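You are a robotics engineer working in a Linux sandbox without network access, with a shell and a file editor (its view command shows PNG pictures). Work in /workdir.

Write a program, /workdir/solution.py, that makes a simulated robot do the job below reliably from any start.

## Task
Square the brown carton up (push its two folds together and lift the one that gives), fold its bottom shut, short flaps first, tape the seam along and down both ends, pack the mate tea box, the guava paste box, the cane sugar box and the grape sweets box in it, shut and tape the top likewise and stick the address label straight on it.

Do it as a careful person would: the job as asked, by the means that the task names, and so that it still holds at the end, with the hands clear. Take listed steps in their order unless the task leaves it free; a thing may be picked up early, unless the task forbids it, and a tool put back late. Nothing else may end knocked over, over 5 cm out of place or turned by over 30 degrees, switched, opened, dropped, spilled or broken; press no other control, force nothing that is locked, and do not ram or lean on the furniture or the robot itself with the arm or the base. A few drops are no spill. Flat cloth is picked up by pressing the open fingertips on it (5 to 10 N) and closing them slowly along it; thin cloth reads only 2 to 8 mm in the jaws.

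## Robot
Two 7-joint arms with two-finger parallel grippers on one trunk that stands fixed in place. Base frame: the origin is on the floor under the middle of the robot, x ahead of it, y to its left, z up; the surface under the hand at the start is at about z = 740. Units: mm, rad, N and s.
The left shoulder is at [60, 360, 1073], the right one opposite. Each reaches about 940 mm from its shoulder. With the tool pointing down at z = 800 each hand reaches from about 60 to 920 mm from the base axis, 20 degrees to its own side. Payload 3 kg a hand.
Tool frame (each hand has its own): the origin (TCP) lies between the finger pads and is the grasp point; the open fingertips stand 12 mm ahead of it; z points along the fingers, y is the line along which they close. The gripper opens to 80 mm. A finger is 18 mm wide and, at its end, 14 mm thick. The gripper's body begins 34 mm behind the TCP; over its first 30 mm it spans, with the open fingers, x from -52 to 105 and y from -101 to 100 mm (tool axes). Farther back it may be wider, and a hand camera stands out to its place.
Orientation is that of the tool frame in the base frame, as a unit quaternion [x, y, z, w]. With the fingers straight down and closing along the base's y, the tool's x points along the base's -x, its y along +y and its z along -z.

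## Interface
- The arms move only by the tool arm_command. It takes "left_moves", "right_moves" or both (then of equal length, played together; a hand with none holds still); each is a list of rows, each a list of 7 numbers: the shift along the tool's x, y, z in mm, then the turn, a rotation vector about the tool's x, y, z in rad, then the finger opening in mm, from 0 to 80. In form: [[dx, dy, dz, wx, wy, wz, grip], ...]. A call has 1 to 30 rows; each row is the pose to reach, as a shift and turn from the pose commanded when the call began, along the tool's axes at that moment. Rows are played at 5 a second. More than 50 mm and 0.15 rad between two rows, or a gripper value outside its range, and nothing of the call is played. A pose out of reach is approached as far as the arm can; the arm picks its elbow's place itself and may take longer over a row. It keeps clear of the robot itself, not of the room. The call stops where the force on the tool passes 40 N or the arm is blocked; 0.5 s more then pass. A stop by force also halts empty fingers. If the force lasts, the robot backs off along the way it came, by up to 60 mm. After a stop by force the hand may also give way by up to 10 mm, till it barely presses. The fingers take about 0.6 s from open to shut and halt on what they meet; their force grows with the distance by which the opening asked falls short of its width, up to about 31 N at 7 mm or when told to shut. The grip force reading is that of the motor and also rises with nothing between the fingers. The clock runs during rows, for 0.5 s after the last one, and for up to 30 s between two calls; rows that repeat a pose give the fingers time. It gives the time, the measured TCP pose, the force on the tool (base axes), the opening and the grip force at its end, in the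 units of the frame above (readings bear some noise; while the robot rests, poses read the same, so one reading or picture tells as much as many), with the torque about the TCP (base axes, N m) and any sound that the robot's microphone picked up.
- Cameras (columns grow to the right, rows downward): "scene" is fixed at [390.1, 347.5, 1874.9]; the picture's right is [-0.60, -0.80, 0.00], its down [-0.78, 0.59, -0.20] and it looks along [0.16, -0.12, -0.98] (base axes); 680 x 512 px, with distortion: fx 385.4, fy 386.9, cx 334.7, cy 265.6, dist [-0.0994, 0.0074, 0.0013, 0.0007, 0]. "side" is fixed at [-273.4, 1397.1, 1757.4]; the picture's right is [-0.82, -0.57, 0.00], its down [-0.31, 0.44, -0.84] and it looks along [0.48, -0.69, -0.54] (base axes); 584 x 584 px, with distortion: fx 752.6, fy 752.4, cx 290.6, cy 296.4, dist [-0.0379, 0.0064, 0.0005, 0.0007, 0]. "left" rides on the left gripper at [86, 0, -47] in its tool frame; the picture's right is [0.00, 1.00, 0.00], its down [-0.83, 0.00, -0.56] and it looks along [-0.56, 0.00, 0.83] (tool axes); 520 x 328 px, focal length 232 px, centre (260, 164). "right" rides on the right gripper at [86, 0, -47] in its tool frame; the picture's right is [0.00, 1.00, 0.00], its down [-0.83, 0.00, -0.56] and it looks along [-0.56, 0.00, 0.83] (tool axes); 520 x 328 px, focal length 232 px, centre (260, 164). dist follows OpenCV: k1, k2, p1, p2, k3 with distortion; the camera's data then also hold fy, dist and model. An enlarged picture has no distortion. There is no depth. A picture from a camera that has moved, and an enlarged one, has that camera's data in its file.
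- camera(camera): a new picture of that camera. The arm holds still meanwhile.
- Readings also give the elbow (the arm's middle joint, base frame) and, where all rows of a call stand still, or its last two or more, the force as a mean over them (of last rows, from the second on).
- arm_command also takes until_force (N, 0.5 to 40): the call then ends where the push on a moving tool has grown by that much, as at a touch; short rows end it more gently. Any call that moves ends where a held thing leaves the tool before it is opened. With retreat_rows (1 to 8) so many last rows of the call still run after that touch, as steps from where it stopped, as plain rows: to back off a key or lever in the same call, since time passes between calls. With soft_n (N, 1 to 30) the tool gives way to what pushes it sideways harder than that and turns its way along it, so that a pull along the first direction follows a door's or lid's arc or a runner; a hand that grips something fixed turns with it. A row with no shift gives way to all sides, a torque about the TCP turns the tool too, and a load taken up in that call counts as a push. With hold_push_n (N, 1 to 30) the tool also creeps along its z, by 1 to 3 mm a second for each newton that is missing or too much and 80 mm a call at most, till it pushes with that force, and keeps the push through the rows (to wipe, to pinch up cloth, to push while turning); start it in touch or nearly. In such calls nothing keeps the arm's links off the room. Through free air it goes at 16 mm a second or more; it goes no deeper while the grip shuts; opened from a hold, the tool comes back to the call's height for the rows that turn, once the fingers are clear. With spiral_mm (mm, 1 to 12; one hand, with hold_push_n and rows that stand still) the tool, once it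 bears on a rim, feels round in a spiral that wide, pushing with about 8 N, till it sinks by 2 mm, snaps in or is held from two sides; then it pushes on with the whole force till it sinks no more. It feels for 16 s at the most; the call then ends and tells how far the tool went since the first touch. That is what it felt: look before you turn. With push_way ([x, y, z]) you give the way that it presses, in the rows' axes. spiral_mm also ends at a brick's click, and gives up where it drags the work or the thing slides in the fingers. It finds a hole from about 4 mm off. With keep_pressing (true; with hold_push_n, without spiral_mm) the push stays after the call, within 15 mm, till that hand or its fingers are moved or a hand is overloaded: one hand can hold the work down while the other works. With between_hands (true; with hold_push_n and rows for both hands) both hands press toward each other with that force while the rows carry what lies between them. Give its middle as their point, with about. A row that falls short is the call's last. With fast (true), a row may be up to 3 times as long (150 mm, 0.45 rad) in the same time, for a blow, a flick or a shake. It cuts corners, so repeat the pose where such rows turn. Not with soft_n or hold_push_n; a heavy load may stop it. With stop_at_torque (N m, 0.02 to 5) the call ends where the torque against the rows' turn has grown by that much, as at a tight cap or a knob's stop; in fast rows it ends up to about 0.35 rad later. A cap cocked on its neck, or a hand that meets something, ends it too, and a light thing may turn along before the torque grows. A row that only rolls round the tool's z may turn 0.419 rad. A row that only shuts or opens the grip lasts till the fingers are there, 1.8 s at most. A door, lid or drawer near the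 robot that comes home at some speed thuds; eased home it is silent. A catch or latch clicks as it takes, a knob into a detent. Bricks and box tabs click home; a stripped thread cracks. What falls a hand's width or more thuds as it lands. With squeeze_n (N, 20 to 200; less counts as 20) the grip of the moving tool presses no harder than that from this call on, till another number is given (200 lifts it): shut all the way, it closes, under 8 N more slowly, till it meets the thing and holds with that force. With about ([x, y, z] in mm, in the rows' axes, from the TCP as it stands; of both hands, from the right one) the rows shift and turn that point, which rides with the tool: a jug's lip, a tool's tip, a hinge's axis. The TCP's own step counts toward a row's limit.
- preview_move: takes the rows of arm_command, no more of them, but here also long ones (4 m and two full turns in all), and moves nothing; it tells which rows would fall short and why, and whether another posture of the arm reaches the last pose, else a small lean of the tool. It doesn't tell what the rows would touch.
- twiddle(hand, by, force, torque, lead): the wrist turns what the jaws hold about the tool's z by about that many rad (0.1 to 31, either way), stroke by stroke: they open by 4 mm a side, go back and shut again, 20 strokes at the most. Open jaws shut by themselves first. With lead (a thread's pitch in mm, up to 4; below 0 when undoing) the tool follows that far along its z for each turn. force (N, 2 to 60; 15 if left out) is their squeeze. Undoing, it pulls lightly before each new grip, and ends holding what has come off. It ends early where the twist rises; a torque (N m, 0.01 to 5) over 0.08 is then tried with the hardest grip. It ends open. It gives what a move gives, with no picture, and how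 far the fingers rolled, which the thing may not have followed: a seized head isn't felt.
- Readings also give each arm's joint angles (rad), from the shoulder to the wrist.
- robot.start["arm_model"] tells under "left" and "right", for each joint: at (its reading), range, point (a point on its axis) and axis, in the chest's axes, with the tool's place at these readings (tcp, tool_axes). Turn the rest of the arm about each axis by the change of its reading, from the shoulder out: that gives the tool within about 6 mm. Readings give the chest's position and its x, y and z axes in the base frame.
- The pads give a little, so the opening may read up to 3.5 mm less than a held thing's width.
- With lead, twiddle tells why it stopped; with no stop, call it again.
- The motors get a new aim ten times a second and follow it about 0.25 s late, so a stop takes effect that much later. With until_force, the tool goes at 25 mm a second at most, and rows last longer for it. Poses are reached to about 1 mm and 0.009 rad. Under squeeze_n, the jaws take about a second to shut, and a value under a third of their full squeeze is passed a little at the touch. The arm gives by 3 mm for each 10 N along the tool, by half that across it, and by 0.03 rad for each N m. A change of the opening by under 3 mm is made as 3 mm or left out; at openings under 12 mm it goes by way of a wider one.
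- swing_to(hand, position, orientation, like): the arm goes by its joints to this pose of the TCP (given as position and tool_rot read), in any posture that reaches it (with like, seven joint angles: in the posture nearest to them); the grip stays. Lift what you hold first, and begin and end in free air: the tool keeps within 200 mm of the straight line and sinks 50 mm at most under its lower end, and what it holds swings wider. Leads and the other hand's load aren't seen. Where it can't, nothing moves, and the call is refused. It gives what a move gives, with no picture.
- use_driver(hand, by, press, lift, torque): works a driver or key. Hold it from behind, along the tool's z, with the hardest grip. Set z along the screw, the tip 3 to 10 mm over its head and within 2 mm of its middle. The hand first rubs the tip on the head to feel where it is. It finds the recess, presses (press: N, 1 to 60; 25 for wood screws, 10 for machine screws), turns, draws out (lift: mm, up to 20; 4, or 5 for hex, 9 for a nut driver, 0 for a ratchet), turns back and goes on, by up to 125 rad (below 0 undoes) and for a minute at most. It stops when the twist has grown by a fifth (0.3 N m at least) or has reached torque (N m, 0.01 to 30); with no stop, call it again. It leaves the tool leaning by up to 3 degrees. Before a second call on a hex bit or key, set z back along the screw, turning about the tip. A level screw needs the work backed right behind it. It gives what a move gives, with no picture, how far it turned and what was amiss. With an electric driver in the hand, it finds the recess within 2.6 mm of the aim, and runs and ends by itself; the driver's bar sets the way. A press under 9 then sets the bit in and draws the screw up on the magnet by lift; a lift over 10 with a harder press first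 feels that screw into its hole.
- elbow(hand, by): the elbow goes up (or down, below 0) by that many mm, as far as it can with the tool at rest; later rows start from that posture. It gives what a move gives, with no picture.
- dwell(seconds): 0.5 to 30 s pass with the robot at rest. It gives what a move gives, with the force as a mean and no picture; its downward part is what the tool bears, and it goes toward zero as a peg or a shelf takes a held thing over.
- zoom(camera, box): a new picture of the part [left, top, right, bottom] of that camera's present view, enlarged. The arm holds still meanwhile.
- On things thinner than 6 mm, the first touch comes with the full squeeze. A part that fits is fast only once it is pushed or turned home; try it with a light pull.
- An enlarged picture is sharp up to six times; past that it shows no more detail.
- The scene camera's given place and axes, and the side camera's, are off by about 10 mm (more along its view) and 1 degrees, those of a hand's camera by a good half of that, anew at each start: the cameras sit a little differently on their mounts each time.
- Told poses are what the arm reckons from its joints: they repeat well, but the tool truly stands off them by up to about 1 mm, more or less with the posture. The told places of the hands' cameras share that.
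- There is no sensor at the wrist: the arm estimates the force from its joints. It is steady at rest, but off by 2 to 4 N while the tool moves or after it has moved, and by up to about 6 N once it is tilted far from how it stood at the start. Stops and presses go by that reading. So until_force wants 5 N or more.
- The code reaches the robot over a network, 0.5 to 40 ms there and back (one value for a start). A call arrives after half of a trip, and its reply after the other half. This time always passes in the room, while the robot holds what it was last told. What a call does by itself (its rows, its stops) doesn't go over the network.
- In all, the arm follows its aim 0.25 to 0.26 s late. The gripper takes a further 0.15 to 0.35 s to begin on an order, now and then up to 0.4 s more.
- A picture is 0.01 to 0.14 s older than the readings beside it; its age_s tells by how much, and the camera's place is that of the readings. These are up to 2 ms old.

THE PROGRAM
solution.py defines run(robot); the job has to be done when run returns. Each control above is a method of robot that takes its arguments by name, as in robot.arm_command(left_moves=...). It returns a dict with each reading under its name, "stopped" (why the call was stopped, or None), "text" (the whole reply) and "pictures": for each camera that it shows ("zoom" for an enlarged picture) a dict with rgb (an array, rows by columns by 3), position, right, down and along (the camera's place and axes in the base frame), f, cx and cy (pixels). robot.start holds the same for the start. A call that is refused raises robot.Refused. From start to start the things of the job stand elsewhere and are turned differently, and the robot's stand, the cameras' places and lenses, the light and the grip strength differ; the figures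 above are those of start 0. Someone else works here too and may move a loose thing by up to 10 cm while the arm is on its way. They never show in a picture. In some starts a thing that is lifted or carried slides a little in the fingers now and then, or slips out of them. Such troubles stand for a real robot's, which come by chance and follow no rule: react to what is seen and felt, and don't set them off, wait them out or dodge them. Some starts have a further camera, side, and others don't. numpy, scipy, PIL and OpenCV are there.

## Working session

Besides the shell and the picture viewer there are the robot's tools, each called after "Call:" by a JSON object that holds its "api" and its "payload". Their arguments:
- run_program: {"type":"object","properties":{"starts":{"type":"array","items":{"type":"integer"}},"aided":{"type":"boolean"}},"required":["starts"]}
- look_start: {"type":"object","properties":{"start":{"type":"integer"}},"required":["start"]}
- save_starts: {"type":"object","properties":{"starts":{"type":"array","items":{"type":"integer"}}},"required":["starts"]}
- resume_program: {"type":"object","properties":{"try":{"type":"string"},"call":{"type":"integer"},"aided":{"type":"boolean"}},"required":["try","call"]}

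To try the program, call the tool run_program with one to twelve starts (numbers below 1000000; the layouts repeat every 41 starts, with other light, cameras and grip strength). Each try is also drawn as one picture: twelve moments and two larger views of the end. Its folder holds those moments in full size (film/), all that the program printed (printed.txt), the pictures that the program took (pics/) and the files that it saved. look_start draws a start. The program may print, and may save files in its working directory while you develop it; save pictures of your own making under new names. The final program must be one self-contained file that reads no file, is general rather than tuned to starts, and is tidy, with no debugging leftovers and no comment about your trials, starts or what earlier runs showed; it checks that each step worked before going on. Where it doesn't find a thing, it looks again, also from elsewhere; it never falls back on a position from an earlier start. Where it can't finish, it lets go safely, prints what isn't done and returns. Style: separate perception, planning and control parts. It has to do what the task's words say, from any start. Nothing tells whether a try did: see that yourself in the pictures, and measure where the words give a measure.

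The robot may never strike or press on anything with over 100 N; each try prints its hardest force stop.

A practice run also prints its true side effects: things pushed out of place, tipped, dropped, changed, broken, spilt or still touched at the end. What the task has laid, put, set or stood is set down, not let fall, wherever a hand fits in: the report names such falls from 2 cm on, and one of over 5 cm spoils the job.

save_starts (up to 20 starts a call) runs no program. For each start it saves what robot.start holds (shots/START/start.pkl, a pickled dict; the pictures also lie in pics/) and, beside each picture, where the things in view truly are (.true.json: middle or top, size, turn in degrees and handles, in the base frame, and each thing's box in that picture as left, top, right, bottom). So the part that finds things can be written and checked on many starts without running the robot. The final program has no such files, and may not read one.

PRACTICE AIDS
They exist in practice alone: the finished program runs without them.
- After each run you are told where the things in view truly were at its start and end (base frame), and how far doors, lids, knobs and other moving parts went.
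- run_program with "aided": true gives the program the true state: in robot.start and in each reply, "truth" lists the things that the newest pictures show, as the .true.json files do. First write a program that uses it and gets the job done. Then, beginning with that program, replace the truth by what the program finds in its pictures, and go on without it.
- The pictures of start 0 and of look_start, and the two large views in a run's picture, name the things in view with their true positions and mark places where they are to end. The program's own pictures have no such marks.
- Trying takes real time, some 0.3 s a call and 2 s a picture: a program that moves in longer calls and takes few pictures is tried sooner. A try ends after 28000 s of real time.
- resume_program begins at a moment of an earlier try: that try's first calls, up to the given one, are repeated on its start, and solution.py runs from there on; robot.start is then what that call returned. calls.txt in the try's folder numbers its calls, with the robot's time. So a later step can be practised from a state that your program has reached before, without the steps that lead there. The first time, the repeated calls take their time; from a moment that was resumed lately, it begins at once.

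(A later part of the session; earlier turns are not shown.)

```bash
cd /workdir; mkdir -p dev; cat > dev/summ.py <<'E'
import json,pickle,glob,os
for s in sorted(int(x) for x in os.listdir('shots')):
    d=pickle.load(open(f'shots/{s}/start.pkl','rb'))
    t=json.load(open(f'shots/{s}/pics/000_scene.true.json'))['things']
    print('==',s,d['left_position'],d['right_position'],d['chest position'],list(d['pictures']), d['pictures']['scene']['position'],d['pictures']['scene']['rgb'].shape,d['pictures']['left']['rgb'].shape)
    for o in t:
        if 'size' in o: print('   ',o['name'],o.get('centre',o.get('top')),o['size'],o['yaw'],o.get('handles',''))
E
python3 dev/summ.py | head -330
```

```text
== 0 [473.9, 367.2, 1035.1] [662.3, -23.7, 1004.8] [-0.1, 0.1, 1073.2] ['scene', 'right', 'left', 'side'] [ 390.1  347.5 1874.9] (512, 680, 3) (328, 520, 3)
    brown carton [575.0, 155.0, 742.0] [220.0, 121.0, 4.0] -90.0 
    mate tea box [506.0, 385.0, 759.0] [100.0, 56.0, 38.0] -136.0 
    brown carton inside [520.0, 155.0, 818.0] [208.0, 138.0] -90.0 
    guava paste box [439.0, 528.0, 757.0] [95.0, 54.0, 34.0] 87.0 
    cane sugar box [619.0, 355.0, 755.0] [90.0, 52.0, 30.0] -63.0 
    grape sweets box [719.0, 391.0, 756.0] [95.0, 50.0, 32.0] 103.0 
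    address label [565.0, -370.0, 815.0] [76.0, 114.0, 0.0] -90.0 
    red tape gun [614.0, -218.0, 769.0] [307.0, 125.0, 58.0] 5.0 [[522.0, -243.0, 769.0]]
    table football ball [557.0, 554.0, 763.0] [33.0, 33.0, 34.0] -176.0 
== 1 [513.0, 364.9, 1016.4] [648.5, -106.3, 1081.2] [0.2, 0.2, 1073.0] ['scene', 'right', 'left', 'side'] [ 409.7   28.4 1844.9] (512, 680, 3) (328, 520, 3)
    brown carton [675.0, 155.0, 742.0] [220.0, 121.0, 4.0] -90.0 
    mate tea box [690.0, 358.0, 759.0] [100.0, 56.0, 38.0] -88.0 
    brown carton inside [620.0, 155.0, 818.0] [208.0, 138.0] -90.0 
    guava paste box [553.0, 328.0, 757.0] [95.0, 54.0, 34.0] 98.0 
    cane sugar box [814.0, 371.0, 755.0] [90.0, 52.0, 30.0] 86.0 
    grape sweets box [752.0, 499.0, 756.0] [95.0, 50.0, 32.0] 83.0 
    address label [665.0, -370.0, 815.0] [76.0, 114.0, 0.0] -90.0 
    red tape gun [714.0, -218.0, 769.0] [307.0, 125.0, 58.0] 5.0 [[622.0, -243.0, 769.0]]
    table football ball [657.0, 554.0, 763.0] [33.0, 33.0, 34.0] -176.0 
    small wooden dish [660.0, 560.0, 754.0] [72.0, 70.0, 29.0] -90.0 
== 2 [473.4, 263.7, 1017.0] [637.1, -158.5, 1006.5] [-0.2, -0.0, 1072.9] ['scene', 'right', 'left', 'side'] [ 194.7  -57.4 1861. ] (512, 680, 3) (328, 520, 3)
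    brown carton [546.0, 50.0, 742.0] [220.0, 121.0, 4.0] -70.0 
    mate tea box [521.0, 257.0, 759.0] [100.0, 56.0, 38.0] 76.0 
    brown carton inside [495.0, 32.0, 818.0] [208.0, 138.0] -70.0 
    guava paste box [468.0, 381.0, 757.0] [95.0, 54.0, 34.0] 89.0 
    cane sugar box [662.0, 257.0, 755.0] [90.0, 52.0, 30.0] 26.0 
    grape sweets box [792.0, 287.0, 756.0] [95.0, 50.0, 32.0] 25.0 
    address label [655.0, -551.0, 815.0] [76.0, 114.0, 0.0] -111.0 
    red tape gun [672.0, -363.0, 769.0] [307.0, 125.0, 58.0] 14.0 [[585.0, -403.0, 769.0]]
    table football ball [609.0, 420.0, 763.0] [33.0, 33.0, 34.0] -143.0 
== 3 [551.9, 414.7, 1016.5] [585.6, -125.4, 1080.8] [-0.0, 0.1, 1073.0] ['scene', 'right', 'left', 'side'] [ 365.9  -42.3 1873.2] (512, 680, 3) (328, 520, 3)
    brown carton [623.0, 124.0, 742.0] [220.0, 121.0, 4.0] -91.0 
    mate tea box [657.0, 341.0, 759.0] [100.0, 56.0, 38.0] 7.0 
    brown carton inside [568.0, 126.0, 818.0] [208.0, 138.0] -91.0 
    guava paste box [612.0, 459.0, 757.0] [95.0, 54.0, 34.0] -173.0 
    cane sugar box [794.0, 331.0, 755.0] [90.0, 52.0, 30.0] 49.0 
    grape sweets box [805.0, 454.0, 756.0] [95.0, 50.0, 32.0] -8.0 
    address label [677.0, -383.0, 815.0] [76.0, 114.0, 0.0] -114.0 
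    table football ball [618.0, 560.0, 763.0] [33.0, 33.0, 34.0] 153.0 
    small wooden dish [624.0, 563.0, 754.0] [72.0, 70.0, 29.0] -121.0 
== 4 [494.3, 429.5, 997.0] [406.4, -58.8, 1048.8] [0.1, -0.2, 1072.9] ['scene', 'right', 'left', 'side'] [ 389.1  -36.2 1826.6] (512, 680, 3) (328, 520, 3)
    brown carton [626.0, 170.0, 742.0] [220.0, 121.0, 4.0] -87.0 
    mate tea box [495.0, 360.0, 759.0] [100.0, 56.0, 38.0] 10.0 
    brown carton inside [571.0, 166.0, 818.0] [208.0, 138.0] -87.0 
    guava paste box [566.0, 451.0, 757.0] [95.0, 54.0, 34.0] -7.0 
    cane sugar box [639.0, 339.0, 755.0] [90.0, 52.0, 30.0] -170.0 
    grape sweets box [743.0, 408.0, 756.0] [95.0, 50.0, 32.0] 95.0 
    address label [509.0, -388.0, 815.0] [76.0, 114.0, 0.0] -101.0 
    table football ball [592.0, 541.0, 763.0] [33.0, 33.0, 34.0] 164.0 
    small wooden dish [597.0, 546.0, 754.0] [72.0, 70.0, 29.0] -110.0 
== 5 [604.5, 348.9, 1074.9] [529.4, -87.6, 1022.3] [0.0, 0.1, 1072.9] ['scene', 'right', 'left', 'side'] [ 503.9   69.2 1875.7] (512, 680, 3) (328, 520, 3)
    brown carton [675.0, 55.0, 742.0] [220.0, 121.0, 4.0] -90.0 
    mate tea box [595.0, 250.0, 759.0] [100.0, 56.0, 38.0] 3.0 
    brown carton inside [620.0, 55.0, 818.0] [208.0, 138.0] -90.0 
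    guava paste box [595.0, 350.0, 757.0] [95.0, 54.0, 34.0] -4.0 
    cane sugar box [718.0, 318.0, 755.0] [90.0, 52.0, 30.0] -161.0 
    grape sweets box [764.0, 437.0, 756.0] [95.0, 50.0, 32.0] -107.0 
    address label [665.0, -470.0, 815.0] [76.0, 114.0, 0.0] -90.0 
    table football ball [657.0, 454.0, 763.0] [33.0, 33.0, 34.0] -176.0 
    small wooden dish [660.0, 460.0, 754.0] [72.0, 70.0, 29.0] -90.0 
== 6 [477.6, 282.5, 1057.1] [624.2, -165.4, 1008.2] [-0.0, 0.0, 1073.0] ['scene', 'right', 'left', 'side'] [ 548.6  -54.9 1869. ] (512, 680, 3) (328, 520, 3)
    brown carton [681.0, 109.0, 742.0] [220.0, 121.0, 4.0] -80.0 
    mate tea box [640.0, 297.0, 759.0] [100.0, 56.0, 38.0] 6.0 
    brown carton inside [628.0, 99.0, 818.0] [208.0, 138.0] -80.0 
    guava paste box [625.0, 382.0, 757.0] [95.0, 54.0, 34.0] -13.0 
    cane sugar box [903.0, 257.0, 755.0] [90.0, 52.0, 30.0] 90.0 
    grape sweets box [775.0, 323.0, 756.0] [95.0, 50.0, 32.0] 1.0 
    address label [610.0, -445.0, 815.0] [76.0, 114.0, 0.0] -93.0 
    red tape gun [730.0, -246.0, 769.0] [307.0, 125.0, 58.0] 2.0 [[638.0, -267.0, 769.0]]
    label feeder [636.0, -446.0, 777.0] [120.0, 118.0, 75.0] -93.0 
    table football ball [631.0, 518.0, 763.0] [33.0, 33.0, 34.0] 177.0 
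== 7 [542.2, 295.1, 987.5] [494.7, -138.0, 983.6] [0.2, -0.0, 1072.9] ['scene', 'right', 'left', 'side'] [ 285.9   44.7 1784. ] (512, 680, 3) (328, 520, 3)
    brown carton [630.0, -12.0, 742.0] [220.0, 121.0, 4.0] -97.0 
    mate tea box [542.0, 169.0, 759.0] [100.0, 56.0, 38.0] 5.0 
    brown carton inside [575.0, -6.0, 818.0] [208.0, 138.0] -97.0 
    guava paste box [536.0, 276.0, 757.0] [95.0, 54.0, 34.0] 3.0 
    cane sugar box [726.0, 164.0, 755.0] [90.0, 52.0, 30.0] 163.0 
    grape sweets box [679.0, 282.0, 756.0] [95.0, 50.0, 32.0] 137.0 
    address label [679.0, -529.0, 815.0] [76.0, 114.0, 0.0] -102.0 
    table football ball [507.0, 415.0, 763.0] [33.0, 33.0, 34.0] -175.0 
    small wooden dish [511.0, 421.0, 754.0] [72.0, 70.0, 29.0] -89.0 
    red tape gun [602.0, -353.0, 769.0] [307.0, 125.0, 58.0] 6.0 [[511.0, -380.0, 769.0]]
== 8 [434.6, 310.5, 1013.1] [549.2, -164.9, 1012.6] [-0.1, -0.3, 1072.9] ['scene', 'right', 'left', 'side'] [ 467.1   63.9 1874.1] (512, 680, 3) (328, 520, 3)
    brown carton [712.0, 32.0, 742.0] [220.0, 121.0, 4.0] -121.0 
    mate tea box [703.0, 255.0, 759.0] [100.0, 56.0, 38.0] 170.0 
    brown carton inside [665.0, 60.0, 818.0] [208.0, 138.0] -121.0 
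    guava paste box [570.0, 312.0, 757.0] [95.0, 54.0, 34.0] 174.0 
    cane sugar box [865.0, 261.0, 755.0] [90.0, 52.0, 30.0] 145.0 
    grape sweets box [896.0, 387.0, 756.0] [95.0, 50.0, 32.0] -46.0 
    address label [632.0, -485.0, 815.0] [76.0, 114.0, 0.0] -84.0 
    red tape gun [692.0, -325.0, 769.0] [307.0, 125.0, 58.0] -1.0 [[598.0, -342.0, 769.0]]
    table football ball [688.0, 374.0, 763.0] [33.0, 33.0, 34.0] -167.0 
    small wooden dish [691.0, 380.0, 754.0] [72.0, 70.0, 29.0] -81.0 
== 9 [506.4, 379.7, 1069.3] [406.3, -61.1, 1051.6] [-0.2, -0.1, 1073.1] ['scene', 'right', 'left', 'side'] [ 152.5  127.5 1832. ] (512, 680, 3) (328, 520, 3)
    brown carton [575.0, 105.0, 742.0] [220.0, 121.0, 4.0] -90.0 
    mate tea box [468.0, 261.0, 759.0] [100.0, 56.0, 38.0] -172.0 
    brown carton inside [520.0, 105.0, 818.0] [208.0, 138.0] -90.0 
    guava paste box [450.0, 471.0, 757.0] [95.0, 54.0, 34.0] -98.0 
    cane sugar box [708.0, 291.0, 755.0] [90.0, 52.0, 30.0] -167.0 
    grape sweets box [644.0, 445.0, 756.0] [95.0, 50.0, 32.0] -87.0 
    address label [565.0, -420.0, 815.0] [76.0, 114.0, 0.0] -90.0 
    table football ball [557.0, 504.0, 763.0] [33.0, 33.0, 34.0] -176.0 
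    small wooden dish [560.0, 510.0, 754.0] [72.0, 70.0, 29.0] -90.0 
== 10 [608.8, 290.3, 1069.6] [547.3, -173.8, 1052.0] [0.2, 0.1, 1073.2] ['scene', 'right', 'left', 'side'] [ 246.   -25.9 1896.4] (512, 680, 3) (328, 520, 3)
    brown carton [572.0, 29.0, 742.0] [220.0, 121.0, 4.0] -82.0 
    mate tea box [632.0, 242.0, 759.0] [100.0, 56.0, 38.0] -116.0 
    brown carton inside [517.0, 22.0, 818.0] [208.0, 138.0] -82.0 
    guava paste box [509.0, 293.0, 757.0] [95.0, 54.0, 34.0] 37.0 
    cane sugar box [764.0, 200.0, 755.0] [90.0, 52.0, 30.0] 34.0 
    grape sweets box [814.0, 341.0, 756.0] [95.0, 50.0, 32.0] 86.0 
    address label [609.0, -553.0, 815.0] [76.0, 114.0, 0.0] -66.0 
    table football ball [562.0, 406.0, 763.0] [33.0, 33.0, 34.0] -160.0 
    small wooden dish [563.0, 412.0, 754.0] [72.0, 70.0, 29.0] -74.0 
== 11 [526.9, 372.3, 1081.8] [566.5, -27.9, 1059.6] [0.0, 0.0, 1073.0] ['scene', 'right', 'left', 'side'] [ 264.3  100.1 1877.3] (512, 680, 3) (328, 520, 3)
    brown carton [575.0, 123.0, 742.0] [220.0, 121.0, 4.0] -64.0 
    mate tea box [499.0, 345.0, 759.0] [100.0, 56.0, 38.0] -5.0 
    brown carton inside [526.0, 99.0, 818.0] [208.0, 138.0] -64.0 
    guava paste box [463.0, 457.0, 757.0] [95.0, 54.0, 34.0] 66.0 
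    cane sugar box [643.0, 339.0, 755.0] [90.0, 52.0, 30.0] 86.0 
    grape sweets box [656.0, 474.0, 756.0] [95.0, 50.0, 32.0] -11.0 
    address label [541.0, -403.0, 815.0] [76.0, 114.0, 0.0] -128.0 
    red tape gun [674.0, -223.0, 769.0] [307.0, 125.0, 58.0] -4.0 [[580.0, -234.0, 769.0]]
    table football ball [611.0, 579.0, 763.0] [33.0, 33.0, 34.0] 173.0 
== 12 [387.9, 376.0, 1040.7] [638.2, -122.1, 1032.4] [-0.1, -0.0, 1073.1] ['scene', 'right', 'left', 'side'] [ 389.4  138.2 1828.2] (512, 680, 3) (328, 520, 3)
    brown carton [606.0, 114.0, 742.0] [220.0, 121.0, 4.0] -90.0 
    mate tea box [629.0, 448.0, 759.0] [100.0, 56.0, 38.0] 88.0 
    brown carton inside [552.0, 114.0, 818.0] [208.0, 138.0] -90.0 
    guava paste box [499.0, 338.0, 757.0] [95.0, 54.0, 34.0] 66.0 
    cane sugar box [654.0, 320.0, 755.0] [90.0, 52.0, 30.0] -97.0 
    grape sweets box [770.0, 392.0, 756.0] [95.0, 50.0, 32.0] 54.0 
    address label [523.0, -398.0, 815.0] [76.0, 114.0, 0.0] -109.0 
    red tape gun [667.0, -220.0, 769.0] [307.0, 125.0, 58.0] -8.0 [[572.0, -224.0, 769.0]]
    table football ball [479.0, 519.0, 763.0] [33.0, 33.0, 34.0] 179.0 
    small wooden dish [483.0, 524.0, 754.0] [72.0, 70.0, 29.0] -95.0 
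    label feeder [547.0, -407.0, 777.0] [120.0, 118.0, 75.0] -109.0 
== 13 [570.1, 287.3, 1075.9] [614.6, -231.0, 1019.5] [0.1, 0.1, 1073.0] ['scene', 'right', 'left', 'side'] [ 316.1  -37.6 1846.1] (512, 680, 3) (328, 520, 3)
    brown carton [534.0, 14.0, 742.0] [220.0, 121.0, 4.0] -69.0 
    mate tea box [472.0, 246.0, 759.0] [100.0, 56.0, 38.0] 4.0 
    brown carton inside [483.0, -6.0, 818.0] [208.0, 138.0] -69.0 
    guava paste box [484.0, 345.0, 757.0] [95.0, 54.0, 34.0] 171.0 
    cane sugar box [695.0, 238.0, 755.0] [90.0, 52.0, 30.0] 118.0 
    grape sweets box [594.0, 227.0, 756.0] [95.0, 50.0, 32.0] -66.0 
    address label [658.0, -493.0, 815.0] [76.0, 114.0, 0.0] -118.0 
    red tape gun [661.0, -323.0, 769.0] [307.0, 125.0, 58.0] 8.0 [[571.0, -353.0, 769.0]]
    label feeder [680.0, -505.0, 777.0] [120.0, 118.0, 75.0] -118.0 
    table football ball [491.0, 480.0, 763.0] [33.0, 33.0, 34.0] -155.0 
    small wooden dish [492.0, 486.0, 754.0] [72.0, 70.0, 29.0] -69.0 
== 14 [494.3, 344.0, 1008.1] [596.9, -109.7, 1051.2] [-0.1, -0.0, 1072.8] ['scene', 'right', 'left', 'side'] [ 521.7   26.8 1857.9] (512, 680, 3) (328, 520, 3)
    brown carton [675.0, 155.0, 742.0] [220.0, 121.0, 4.0] -90.0 
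    mate tea box [597.0, 326.0, 759.0] [100.0, 56.0, 38.0] -20.0 
    brown carton inside [620.0, 155.0, 818.0] [208.0, 138.0] -90.0 
    guava paste box [595.0, 450.0, 757.0] [95.0, 54.0, 34.0] -4.0 
    cane sugar box [730.0, 350.0, 755.0] [90.0, 52.0, 30.0] -2.0 
    grape sweets box [772.0, 460.0, 756.0] [95.0, 50.0, 32.0] 99.0 
    address label [665.0, -370.0, 815.0] [76.0, 114.0, 0.0] -90.0 
    red tape gun [714.0, -218.0, 769.0] [307.0, 125.0, 58.0] 5.0 [[622.0, -244.0, 769.0]]
    table football ball [657.0, 554.0, 763.0] [33.0, 33.0, 34.0] -176.0 
    small wooden dish [660.0, 560.0, 754.0] [72.0, 70.0, 29.0] -90.0 
== 15 [504.4, 327.9, 1077.6] [505.0, -112.5, 1003.8] [-0.0, 0.1, 1073.1] ['scene', 'right', 'left', 'side'] [ 274.8  -59.7 1883.9] (512, 680, 3) (328, 520, 3)
    brown carton [575.0, 55.0, 742.0] [220.0, 121.0, 4.0] -90.0 
    mate tea box [453.0, 259.0, 759.0] [100.0, 56.0, 38.0] -174.0 
    brown carton inside [520.0, 55.0, 818.0] [208.0, 138.0] -90.0 
    guava paste box [458.0, 420.0, 757.0] [95.0, 54.0, 34.0] -1.0 
    cane sugar box [689.0, 222.0, 755.0] [90.0, 52.0, 30.0] -25.0 
    grape sweets box [649.0, 392.0, 756.0] [95.0, 50.0, 32.0] 112.0 
    address label [565.0, -470.0, 815.0] [76.0, 114.0, 0.0] -90.0 
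    red tape gun [613.0, -318.0, 769.0] [307.0, 125.0, 58.0] 5.0 [[522.0, -343.0, 769.0]]
    table football ball [557.0, 454.0, 763.0] [33.0, 33.0, 34.0] -176.0 
== 16 [490.5, 351.3, 1058.3] [527.7, -167.3, 1037.0] [-0.1, 0.1, 1072.9] ['scene', 'right', 'left', 'side'] [ 428.2   30.  1854.9] (512, 680, 3) (328, 520, 3)
    brown carton [648.0, 44.0, 742.0] [220.0, 121.0, 4.0] -86.0 
    mate tea box [509.0, 296.0, 759.0] [100.0, 56.0, 38.0] 91.0 
    brown carton inside [593.0, 40.0, 818.0] [208.0, 138.0] -86.0 
    guava paste box [609.0, 353.0, 757.0] [95.0, 54.0, 34.0] -148.0 
    cane sugar box [662.0, 242.0, 755.0] [90.0, 52.0, 30.0] -34.0 
    grape sweets box [801.0, 319.0, 756.0] [95.0, 50.0, 32.0] 175.0 
    address label [563.0, -521.0, 815.0] [76.0, 114.0, 0.0] -64.0 
    table football ball [568.0, 467.0, 763.0] [33.0, 33.0, 34.0] -142.0 
    small wooden dish [567.0, 473.0, 754.0] [72.0, 70.0, 29.0] -56.0 
    red tape gun [702.0, -305.0, 769.0] [307.0, 125.0, 58.0] 18.0 [[618.0, -350.0, 769.0]]
== 17 [452.8, 344.7, 1044.2] [482.3, -53.9, 1007.2] [0.1, -0.1, 1072.9] ['scene', 'right', 'left', 'side'] [ 679.5   42.7 1842.9] (512, 680, 3) (328, 520, 3)
    brown carton [583.0, 137.0, 742.0] [220.0, 121.0, 4.0] -69.0 
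    mate tea box [472.0, 337.0, 759.0] [100.0, 56.0, 38.0] -120.0 
    brown carton inside [532.0, 117.0, 818.0] [208.0, 138.0] -69.0 
    guava paste box [569.0, 474.0, 757.0] [95.0, 54.0, 34.0] -3.0 
    cane sugar box [706.0, 370.0, 755.0] [90.0, 52.0, 30.0] -81.0 
    grape sweets box [587.0, 372.0, 756.0] [95.0, 50.0, 32.0] -127.0 
    address label [547.0, -380.0, 815.0] [76.0, 114.0, 0.0] -103.0 
    table football ball [498.0, 577.0, 763.0] [33.0, 33.0, 34.0] -174.0 
    red tape gun [699.0, -218.0, 769.0] [307.0, 125.0, 58.0] -3.0 [[605.0, -231.0, 769.0]]
    small wooden dish [501.0, 583.0, 754.0] [72.0, 70.0, 29.0] -88.0 
== 18 [511.7, 246.0, 1032.6] [518.2, -123.6, 1000.4] [-0.1, -0.0, 1072.9] ['scene', 'right', 'left', 'side'] [ 893.8 -249.9 1796.6] (512, 680, 3) (328, 520, 3)
    brown carton [575.0, 5.0, 742.0] [220.0, 121.0, 4.0] -90.0 
    mate tea box [464.0, 188.0, 759.0] [100.0, 56.0, 38.0] -33.0 
    brown carton inside [520.0, 5.0, 818.0] [208.0, 138.0] -90.0 
    guava paste box [495.0, 300.0, 757.0] [95.0, 54.0, 34.0] -4.0 
    cane sugar box [615.0, 183.0, 755.0] [90.0, 52.0, 30.0] 164.0 
    grape sweets box [725.0, 310.0, 756.0] [95.0, 50.0, 32.0] 93.0 
    address label [565.0, -520.0, 815.0] [76.0, 114.0, 0.0] -90.0 
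== 19 [580.2, 367.1, 1046.4] [567.1, -187.5, 1084.4] [0.0, 0.1, 1073.0] ['scene', 'right', 'left', 'side'] [ 367.4  -90.1 1846.8] (512, 680, 3) (328, 520, 3)
    brown carton [661.0, 43.0, 742.0] [220.0, 121.0, 4.0] -72.0 
    mate tea box [535.0, 243.0, 759.0] [100.0, 56.0, 38.0] -3.0 
    brown carton inside [610.0, 26.0, 818.0] [208.0, 138.0] -72.0 
    guava paste box [512.0, 332.0, 757.0] [95.0, 54.0, 34.0] -10.0 
    cane sugar box [747.0, 223.0, 755.0] [90.0, 52.0, 30.0] 165.0 
    grape sweets box [706.0, 342.0, 756.0] [95.0, 50.0, 32.0] 4.0 
    address label [504.0, -484.0, 815.0] [76.0, 114.0, 0.0] -90.0 
    table football ball [642.0, 430.0, 763.0] [33.0, 33.0, 34.0] 161.0 
    small wooden dish [647.0, 434.0, 754.0] [72.0, 70.0, 29.0] -113.0 
    red tape gun [726.0, -286.0, 769.0] [307.0, 125.0, 58.0] 14.0 [[639.0, -325.0, 769.0]]
== 20 [434.0, 403.8, 996.9] [628.6, 10.3, 1019.0] [-0.1, 0.1, 1072.9] ['scene', 'right', 'left', 'side'] [ 350.1  183.2 1871.8] (512, 680, 3) (328, 520, 3)
    brown carton [534.0, 173.0, 742.0] [220.0, 121.0, 4.0] -91.0 
    mate tea box [519.0, 335.0, 759.0] [100.0, 56.0, 38.0] 4.0 
    brown carton inside [479.0, 174.0, 818.0] [208.0, 138.0] -91.0 
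    guava paste box [554.0, 451.0, 757.0] [95.0, 54.0, 34.0] 99.0 
    cane sugar box [662.0, 365.0, 755.0] [90.0, 52.0, 30.0] 129.0 
    grape sweets box [672.0, 490.0, 756.0] [95.0, 50.0, 32.0] -45.0 
    address label [644.0, -389.0, 815.0] [76.0, 114.0, 0.0] -93.0 
    table football ball [503.0, 596.0, 763.0] [33.0, 33.0, 34.0] 161.0 
    small wooden dish [508.0, 600.0, 754.0] [72.0, 70.0, 29.0] -112.0 
== 21 [549.8, 351.6, 1007.7] [406.0, -58.4, 1052.1] [0.1, 0.1, 1073.2] ['scene', 'right', 'left', 'side'] [ 324.6    2.2 1853.1] (512, 680, 3) (328, 520, 3)
    brown carton [632.0, 59.0, 742.0] [220.0, 121.0, 4.0] -119.0 
    mate tea box [480.0, 236.0, 759.0] [100.0, 56.0, 38.0] 3.0 
    brown carton inside [585.0, 86.0, 818.0] [208.0, 138.0] -119.0 
    guava paste box [456.0, 372.0, 757.0] [95.0, 54.0, 34.0] 85.0 
    cane sugar box [646.0, 265.0, 755.0] [90.0, 52.0, 30.0] -31.0 
    grape sweets box [739.0, 371.0, 756.0] [95.0, 50.0, 32.0] -24.0 
    address label [530.0, -500.0, 815.0] [76.0, 114.0, 0.0] -78.0 
    table football ball [590.0, 405.0, 763.0] [33.0, 33.0, 34.0] -178.0 
    small wooden dish [593.0, 411.0, 754.0] [72.0, 70.0, 29.0] -92.0 
== 22 [538.0, 282.3, 1063.7] [590.5, -243.0, 1042.2] [-0.1, 0.0, 1073.0] ['scene', 'right', 'left', 'side'] [ 377.4  -38.  1852.9] (512, 680, 3) (328, 520, 3)
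    brown carton [597.0, -3.0, 742.0] [220.0, 121.0, 4.0] -90.0 
    mate tea box [624.0, 194.0, 759.0] [100.0, 56.0, 38.0] 86.0 
    brown carton inside [542.0, -3.0, 818.0] [208.0, 138.0] -90.0 
    guava paste box [456.0, 304.0, 757.0] [95.0, 54.0, 34.0] 95.0 
    cane sugar box [719.0, 182.0, 755.0] [90.0, 52.0, 30.0] -127.0 
    grape sweets box [575.0, 313.0, 756.0] [95.0, 50.0, 32.0] -178.0 
    address label [601.0, -542.0, 815.0] [76.0, 114.0, 0.0] -112.0 
    red tape gun [625.0, -335.0, 769.0] [307.0, 125.0, 58.0] 14.0 [[539.0, -375.0, 769.0]]
    table football ball [469.0, 416.0, 763.0] [33.0, 33.0, 34.0] 165.0 
    small wooden dish [474.0, 420.0, 754.0] [72.0, 70.0, 29.0] -108.0 
== 23 [560.9, 340.2, 1024.8] [639.3, -109.7, 1002.4] [0.0, -0.1, 1073.0] ['scene', 'right', 'left', 'side'] [ 4.0600e+02 -1.5000e+00  1.9026e+03] (512, 680, 3) (328, 520, 3)
    brown carton [620.0, 89.0, 742.0] [220.0, 121.0, 4.0] -65.0 
    mate tea box [622.0, 297.0, 759.0] [100.0, 56.0, 38.0] -8.0 
    brown carton inside [570.0, 66.0, 818.0] [208.0, 138.0] -65.0 
    guava paste box [737.0, 494.0, 757.0] [95.0, 54.0, 34.0] -93.0 
    cane sugar box [785.0, 269.0, 755.0] [90.0, 52.0, 30.0] 90.0 
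    grape sweets box [764.0, 387.0, 756.0] [95.0, 50.0, 32.0] -170.0 
    address label [658.0, -459.0, 815.0] [76.0, 114.0, 0.0] -125.0 
    red tape gun [662.0, -260.0, 769.0] [307.0, 125.0, 58.0] 2.0 [[569.0, -280.0, 769.0]]
    table football ball [611.0, 530.0, 763.0] [33.0, 33.0, 34.0] 155.0 
    small wooden dish [617.0, 533.0, 754.0] [72.0, 70.0, 29.0] -119.0 
== 24 [456.7, 489.7, 1058.1] [481.7, -58.9, 1001.4] [0.1, -0.0, 1073.3] ['scene', 'right', 'left', 'side'] [ 294.7  119.3 1820. ] (512, 680, 3) (328, 520, 3)
    brown carton [619.0, 142.0, 742.0] [220.0, 121.0, 4.0] -99.0 
    mate tea box [457.0, 338.0, 759.0] [100.0, 56.0, 38.0] 39.0 
    brown carton inside [565.0, 151.0, 818.0] [208.0, 138.0] -99.0 
    guava paste box [495.0, 450.0, 757.0] [95.0, 54.0, 34.0] -4.0 
    cane sugar box [722.0, 307.0, 755.0] [90.0, 52.0, 30.0] 4.0 
    grape sweets box [687.0, 489.0, 756.0] [95.0, 50.0, 32.0] -55.0 
    address label [565.0, -370.0, 815.0] [76.0, 114.0, 0.0] -90.0 
    table football ball [557.0, 554.0, 763.0] [33.0, 33.0, 34.0] -176.0 
    red tape gun [614.0, -218.0, 769.0] [307.0, 125.0, 58.0] 5.0 [[522.0, -243.0, 769.0]]
    small wooden dish [560.0, 560.0, 754.0] [72.0, 70.0, 29.0] -90.0 
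== 25 [470.0, 372.3, 1031.9] [588.6, -176.2, 984.7] [-0.0, 0.1, 1072.9] ['scene', 'right', 'left', 'side'] [ 359.8 -115.3 1898.1] (512, 680, 3) (328, 520, 3)
    brown carton [549.0, 59.0, 742.0] [220.0, 121.0, 4.0] -97.0 
    mate tea box [519.0, 248.0, 759.0] [100.0, 56.0, 38.0] 63.0 
    brown carton inside [495.0, 65.0, 818.0] [208.0, 138.0] -97.0 
    guava paste box [500.0, 370.0, 757.0] [95.0, 54.0, 34.0] 3.0 
    cane sugar box [661.0, 282.0, 755.0] [90.0, 52.0, 30.0] -17.0 
    grape sweets box [676.0, 390.0, 756.0] [95.0, 50.0, 32.0] 163.0 
    address label [629.0, -498.0, 815.0] [76.0, 114.0, 0.0] -69.0 
    red tape gun [641.0, -282.0, 769.0] [307.0, 125.0, 58.0] 18.0 [[558.0, -328.0, 769.0]]
    table football ball [541.0, 499.0, 763.0] [33.0, 33.0, 34.0] 162.0 
    small wooden dish [546.0, 503.0, 754.0] [72.0, 70.0, 29.0] -112.0 
== 26 [533.2, 414.0, 977.1] [480.5, -68.0, 1034.7] [0.2, 0.0, 1073.2] ['scene', 'right', 'left', 'side'] [ 590.4 -255.1 1865. ] (512, 680, 3) (328, 520, 3)
    brown carton [672.0, 179.0, 742.0] [220.0, 121.0, 4.0] -87.0 
    mate tea box [607.0, 358.0, 759.0] [100.0, 56.0, 38.0] -169.0 
    brown carton inside [617.0, 176.0, 818.0] [208.0, 138.0] -87.0 
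    guava paste box [649.0, 453.0, 757.0] [95.0, 54.0, 34.0] 163.0 
    cane sugar box [758.0, 339.0, 755.0] [90.0, 52.0, 30.0] -6.0 
    grape sweets box [854.0, 493.0, 756.0] [95.0, 50.0, 32.0] -62.0 
    address label [770.0, -413.0, 815.0] [76.0, 114.0, 0.0] -73.0 
    table football ball [722.0, 569.0, 763.0] [33.0, 33.0, 34.0] 166.0 
    small wooden dish [726.0, 574.0, 754.0] [72.0, 70.0, 29.0] -107.0 
== 27 [515.5, 466.0, 1002.2] [481.5, -61.2, 1035.7] [-0.1, -0.1, 1072.9] ['scene', 'right', 'left', 'side'] [ 422.7  118.6 1884.3] (512, 680, 3) (328, 520, 3)
    brown carton [586.0, 108.0, 742.0] [220.0, 121.0, 4.0] 13.0 
    mate tea box [512.0, 327.0, 759.0] [100.0, 56.0, 38.0] -61.0 
    brown carton inside [598.0, 55.0, 818.0] [208.0, 138.0] 13.0 
    guava paste box [551.0, 512.0, 757.0] [95.0, 54.0, 34.0] -28.0 
    cane sugar box [634.0, 339.0, 755.0] [90.0, 52.0, 30.0] 122.0 
    grape sweets box [777.0, 540.0, 756.0] [95.0, 50.0, 32.0] 113.0 
    address label [604.0, -333.0, 815.0] [76.0, 114.0, 0.0] -86.0 
    table football ball [564.0, 638.0, 763.0] [33.0, 33.0, 34.0] -159.0 
    small wooden dish [565.0, 644.0, 754.0] [72.0, 70.0, 29.0] -73.0 
    red tape gun [682.0, -117.0, 769.0] [307.0, 125.0, 58.0] 23.0 [[602.0, -169.0, 769.0]]
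== 28 [552.3, 227.5, 1035.1] [580.0, -199.6, 1043.1] [-0.0, 0.0, 1073.0] ['scene', 'right', 'left', 'side'] [ 402.2   18.7 1873.8] (512, 680, 3) (328, 520, 3)
    brown carton [572.0, -12.0, 742.0] [220.0, 121.0, 4.0] -85.0 
    mate tea box [570.0, 199.0, 759.0] [100.0, 56.0, 38.0] -157.0 
    brown carton inside [518.0, -17.0, 818.0] [208.0, 138.0] -85.0 
    guava paste box [552.0, 308.0, 757.0] [95.0, 54.0, 34.0] -156.0 
    cane sugar box [733.0, 213.0, 755.0] [90.0, 52.0, 30.0] 69.0 
    grape sweets box [864.0, 249.0, 756.0] [95.0, 50.0, 32.0] -95.0 
    address label [595.0, -565.0, 815.0] [76.0, 114.0, 0.0] -100.0 
    red tape gun [664.0, -332.0, 769.0] [307.0, 125.0, 58.0] 6.0 [[572.0, -358.0, 769.0]]
    table football ball [692.0, 376.0, 763.0] [33.0, 33.0, 34.0] 176.0 
    small wooden dish [696.0, 381.0, 754.0] [72.0, 70.0, 29.0] -98.0 
== 29 [575.5, 275.2, 1038.3] [535.2, -94.6, 1014.5] [0.1, 0.2, 1073.1] ['scene', 'right', 'left', 'side'] [ 312.9  298.2 2174.4] (512, 680, 3) (328, 520, 3)
    brown carton [668.0, 25.0, 742.0] [220.0, 121.0, 4.0] -89.0 
    mate tea box [591.0, 247.0, 759.0] [100.0, 56.0, 38.0] 34.0 
    brown carton inside [613.0, 24.0, 818.0] [208.0, 138.0] -89.0 
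    guava paste box [543.0, 362.0, 757.0] [95.0, 54.0, 34.0] 153.0 
    cane sugar box [723.0, 267.0, 755.0] [90.0, 52.0, 30.0] 118.0 
    grape sweets box [808.0, 394.0, 756.0] [95.0, 50.0, 32.0] -78.0 
    address label [577.0, -478.0, 815.0] [76.0, 114.0, 0.0] -95.0 
    table football ball [697.0, 446.0, 763.0] [33.0, 33.0, 34.0] 177.0 
== 30 [521.9, 448.9, 976.2] [543.9, 1.6, 1030.0] [-0.1, 0.0, 1073.0] ['scene', 'right', 'left', 'side'] [ 271.6  231.6 1801.6] (512, 680, 3) (328, 520, 3)
    brown carton [575.0, 155.0, 742.0] [220.0, 121.0, 4.0] -90.0 
    mate tea box [457.0, 531.0, 759.0] [100.0, 56.0, 38.0] 168.0 
    brown carton inside [520.0, 155.0, 818.0] [208.0, 138.0] -90.0 
    guava paste box [527.0, 352.0, 757.0] [95.0, 54.0, 34.0] -123.0 
    cane sugar box [633.0, 335.0, 755.0] [90.0, 52.0, 30.0] 73.0 
    grape sweets box [729.0, 348.0, 756.0] [95.0, 50.0, 32.0] 99.0 
    address label [565.0, -370.0, 815.0] [76.0, 114.0, 0.0] -90.0 
    table football ball [557.0, 554.0, 763.0] [33.0, 33.0, 34.0] -176.0 
    small wooden dish [560.0, 560.0, 754.0] [72.0, 70.0, 29.0] -90.0 
    red tape gun [614.0, -218.0, 769.0] [307.0, 125.0, 58.0] 5.0 [[522.0, -243.0, 769.0]]
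== 31 [299.2, 705.1, 1014.9] [539.8, -112.3, 1050.7] [0.0, -0.1, 1072.9] ['scene', 'right', 'left', 'side'] [ 333.8   90.2 2015.6] (512, 680, 3) (328, 520, 3)
    brown carton [683.0, 110.0, 742.0] [220.0, 121.0, 4.0] -93.0 
    mate tea box [605.0, 299.0, 759.0] [100.0, 56.0, 38.0] 127.0 
    brown carton inside [628.0, 113.0, 818.0] [208.0, 138.0] -93.0 
```

```bash
cd /workdir; cat > dev/summ2.py <<'E'
import json,pickle,glob,os
for s in sorted(int(x) for x in os.listdir('shots')):
    t={}
    for f in glob.glob(f'shots/{s}/pics/*.true.json'):
        for o in json.load(open(f))['things']: t[o['name']]=o
    def g(n):
        o=t.get(n)
        return '%4d %4d %4d|'%(o['centre'][0],o['centre'][1],o['yaw']) if o else '      -       |'
    print('%2d'%s,g('brown carton'),g('red tape gun'),g('address label'),g('small wooden dish'), [n for n in t if not any(k in n for k in ['carton','box','tape gun','label','dish','ball'])])
E
python3 dev/summ2.py
python3 - <<'E'
from PIL import Image
import os
os.chdir('/workdir')
for k in range(2):
    im=Image.new('RGB',(680*3,512*3))
    for i in range(9):
        im.paste(Image.open(f'shots/{k*9+i+1}/pics/000_scene.png'),((i%3)*680,(i//3)*512))
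    im.save(f'dev/m{k}.png')
E
```

```text
 0  575  155  -90|  614 -218    5|  565 -370  -90|       -       | []
 1  675  155  -90|  714 -218    5|  665 -370  -90|  660  560  -90| []
 2  546   50  -70|  672 -363   14|  655 -551 -111|       -       | []
 3  623  124  -91|       -       |  677 -383 -114|  624  563 -121| []
 4  626  170  -87|       -       |  509 -388 -101|  597  546 -110| []
 5  675   55  -90|       -       |  665 -470  -90|  660  460  -90| []
 6  681  109  -80|  730 -246    2|  610 -445  -93|       -       | []
 7  630  -12  -97|  602 -353    6|  679 -529 -102|  511  421  -89| []
 8  712   32 -121|  692 -325   -1|  632 -485  -84|  691  380  -81| []
 9  575  105  -90|       -       |  565 -420  -90|  560  510  -90| []
10  572   29  -82|       -       |  609 -553  -66|  563  412  -74| []
11  575  123  -64|  674 -223   -4|  541 -403 -128|       -       | []
12  606  114  -90|  667 -220   -8|  523 -398 -109|  483  524  -95| []
13  534   14  -69|  661 -323    8|  658 -493 -118|  492  486  -69| []
14  675  155  -90|  714 -218    5|  665 -370  -90|  660  560  -90| []
15  575   55  -90|  613 -318    5|  565 -470  -90|       -       | []
16  648   44  -86|  702 -305   18|  563 -521  -64|  567  473  -56| []
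17  583  137  -69|  699 -218   -3|  547 -380 -103|  501  583  -88| []
18  575    5  -90|       -       |  565 -520  -90|       -       | []
19  661   43  -72|  726 -286   14|  504 -484  -90|  647  434 -113| []
20  534  173  -91|       -       |  644 -389  -93|  508  600 -112| []
21  632   59 -119|       -       |  530 -500  -78|  593  411  -92| []
22  597   -3  -90|  625 -335   14|  601 -542 -112|  474  420 -108| []
23  620   89  -65|  662 -260    2|  658 -459 -125|  617  533 -119| []
24  619  142  -99|  614 -218    5|  565 -370  -90|  560  560  -90| []
25  549   59  -97|  641 -282   18|  629 -498  -69|  546  503 -112| []
26  672  179  -87|       -       |  770 -413  -73|  726  574 -107| []
27  586  108   13|  682 -117   23|  604 -333  -86|  565  644  -73| []
28  572  -12  -85|  664 -332    6|  595 -565 -100|  696  381  -98| []
29  668   25  -89|       -       |  577 -478  -95|       -       | []
30  575  155  -90|  614 -218    5|  565 -370  -90|  560  560  -90| []
31  683  110  -93|  822 -234    6|  685 -471  -78|       -       | []
32  649  178  -90|       -       |  687 -409  -74|  593  575  -73| []
33  575  155  -90|  614 -218    5|  565 -370  -90|  560  560  -90| []
34  657   38 -100|  736 -311   -8|  583 -508  -82|  589  498  -89| []
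35  602   33  -64|  655 -296    7|  708 -497 -111|       -       | []
36  646  163  -75|  689 -166   13|  503 -375  -93|  648  575 -110| []
37  743   55  -94|  666 -279   16|  725 -505  -99|  591  446  -87| []
38  611  165   14|  686 -174   15|  544 -389  -82|  616  540  -91| []
39  733   35  -94|  710 -330    0|  735 -493  -97|  703  465 -129| []
40  725  105  -90|  783 -218    5|  644 -431 -100|  712  544  -86| []
41  575  155  -90|  614 -218    5|  565 -370  -90|  560  560  -90| []
42  675  155  -90|       -       |  665 -370  -90|  660  560  -90| []
82  575  155  -90|  614 -218    5|  565 -370  -90|  560  560  -90| []
83  675  155  -90|  714 -218    5|  665 -370  -90|  660  560  -90| []
```

View /workdir/dev/m0.png

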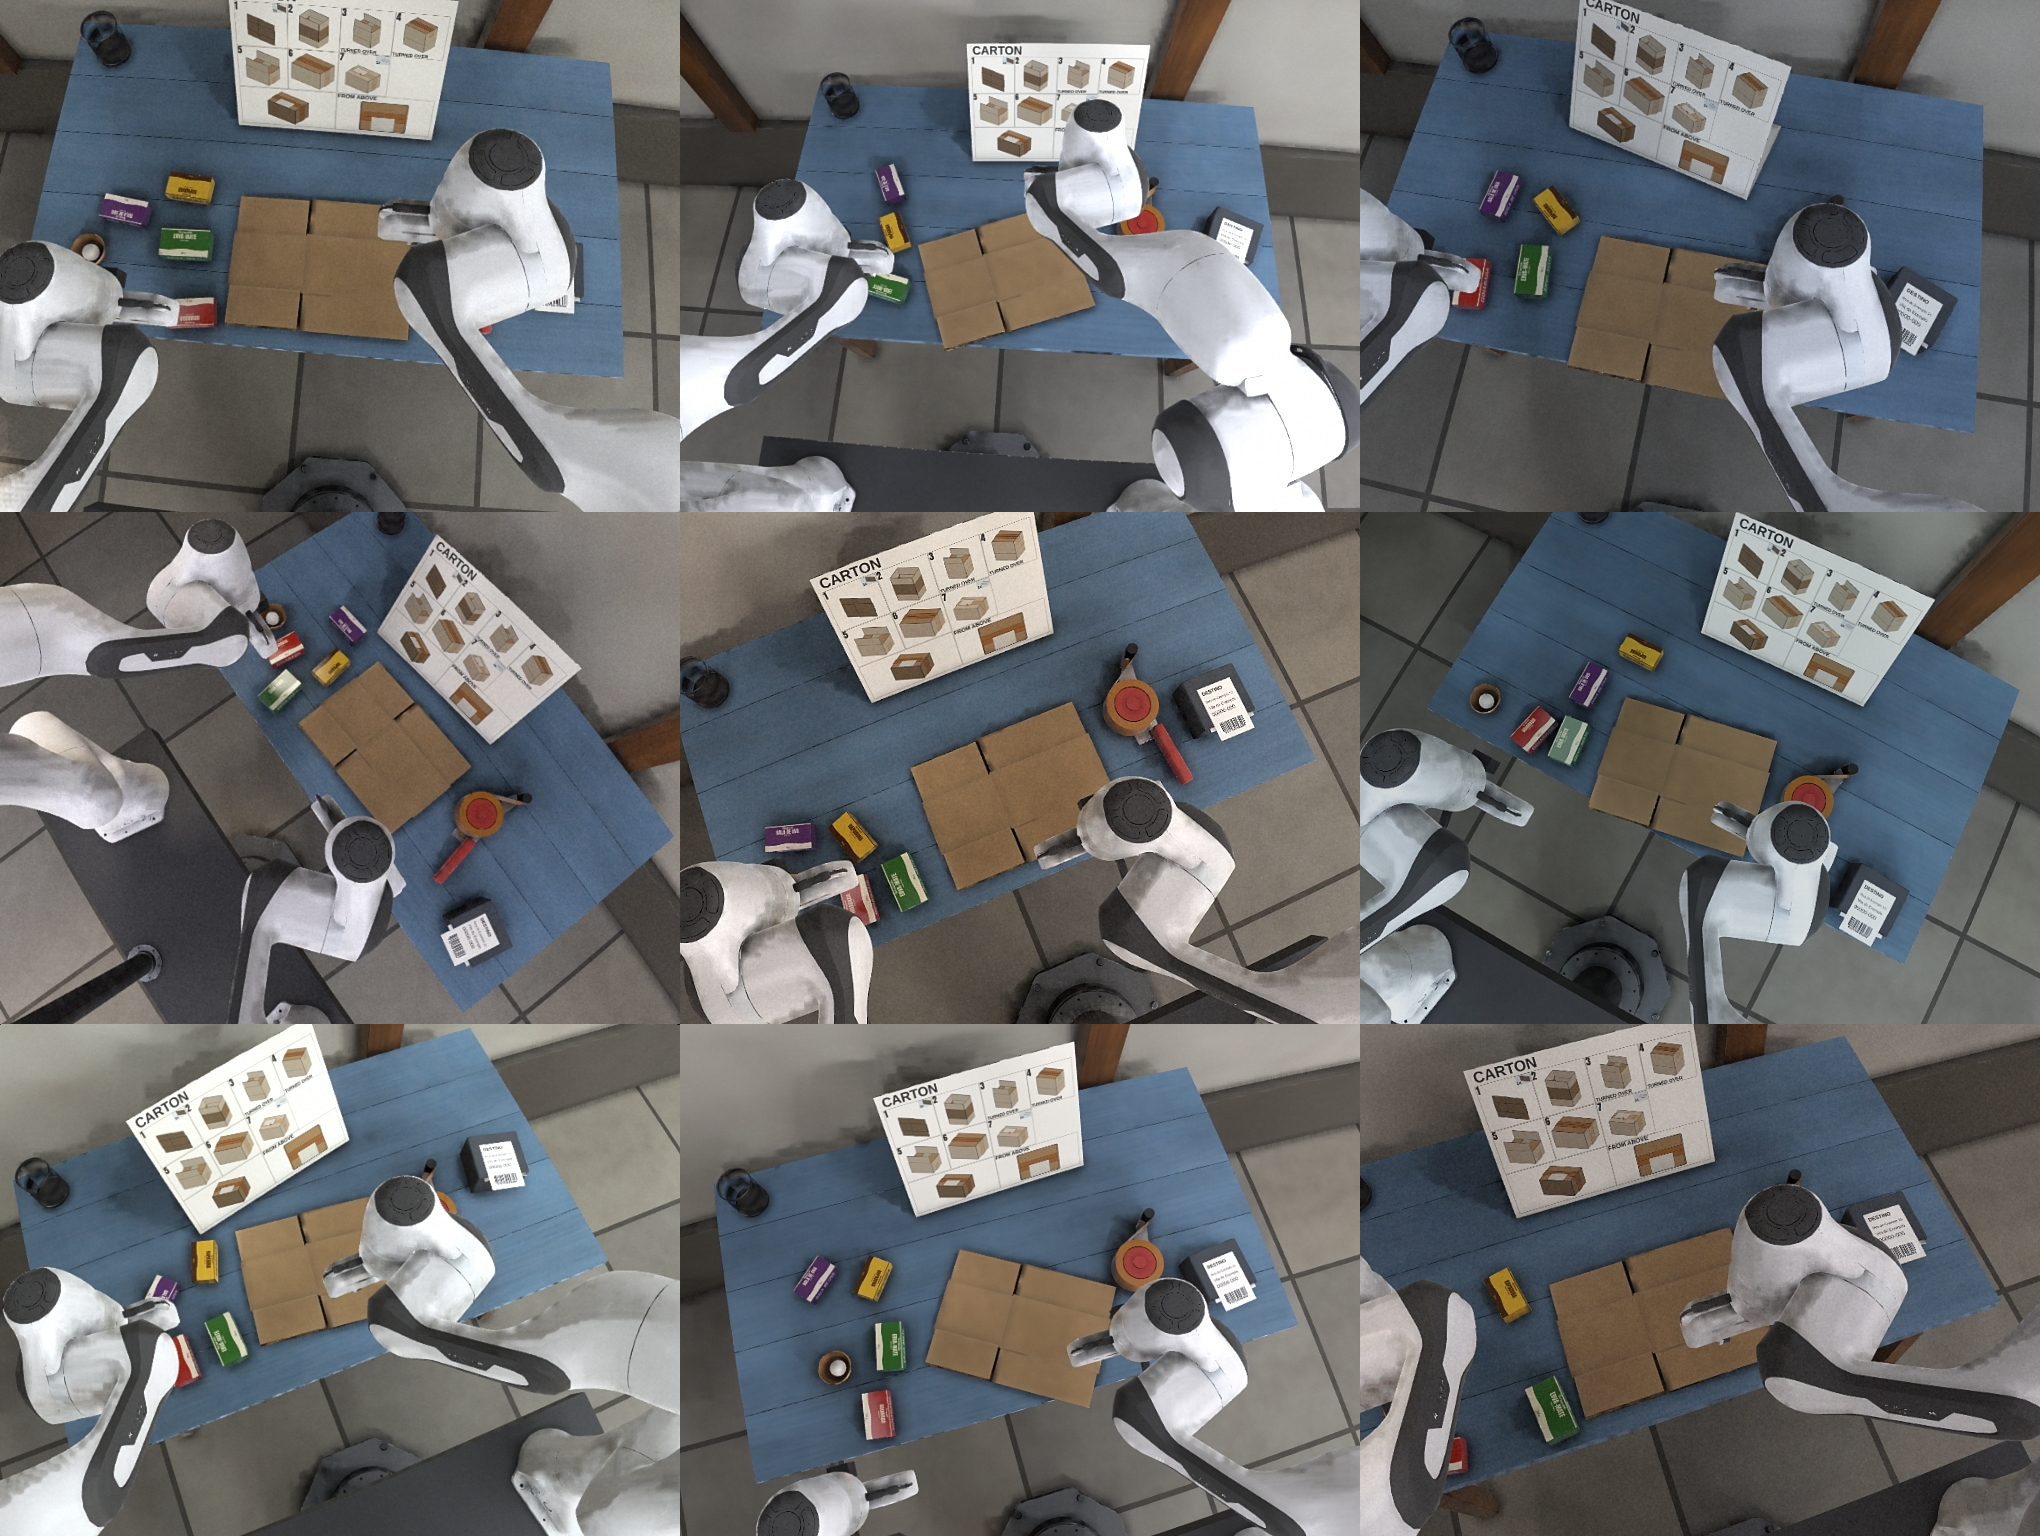

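```bash
cd /workdir; cat > solution.py <<'E'
import numpy as np, os, sys, time
from scipy.spatial.transform import Rotation as Rot
def run(robot):
    print(os.getcwd(), os.listdir('.'), sys.version)
    print([m for m in dir(robot) if not m.startswith('_')])
    r=robot.zoom(camera='side',box=[100,130,260,290]); print(r.keys()); print(r['text'])
    print({k:(v if k!='rgb' else v.shape) for k,v in r['pictures']['zoom'].items()})
    def Rt(yaw,pitch):
        return Rot.from_euler('z',yaw)*Rot.from_euler('y',-pitch)*Rot.from_quat([0,1,0,0])
    r=robot.swing_to(hand='right',position=[660,-10,1060],orientation=list(Rt(0,0.35).as_quat()))
    print(r['text'])
    r=robot.camera(camera='right')
    print(r['text'])
    for b in ([100,20,420,260],[130,40,270,150],[250,40,390,150],[130,120,270,230],[250,120,390,230]):
        r=robot.zoom(camera='right',box=b)
    r=robot.swing_to(hand='right',position=[520,-230,980],orientation=list(Rt(0,-0.3).as_quat()))
    r=robot.camera(camera='right')
    r=robot.zoom(camera='right',box=[150,0,400,250])
    r=robot.swing_to(hand='right',position=[480,-370,930],orientation=list(Rt(0,0.1).as_quat()))
    r=robot.camera(camera='right')
    r=robot.zoom(camera='right',box=[150,0,400,200])
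    r=robot.arm_command(right_moves=[[0,0,-10,0,0,0,80]])
    print(r['text'], r['pictures'].keys())
E
```

```text
(no output)
```

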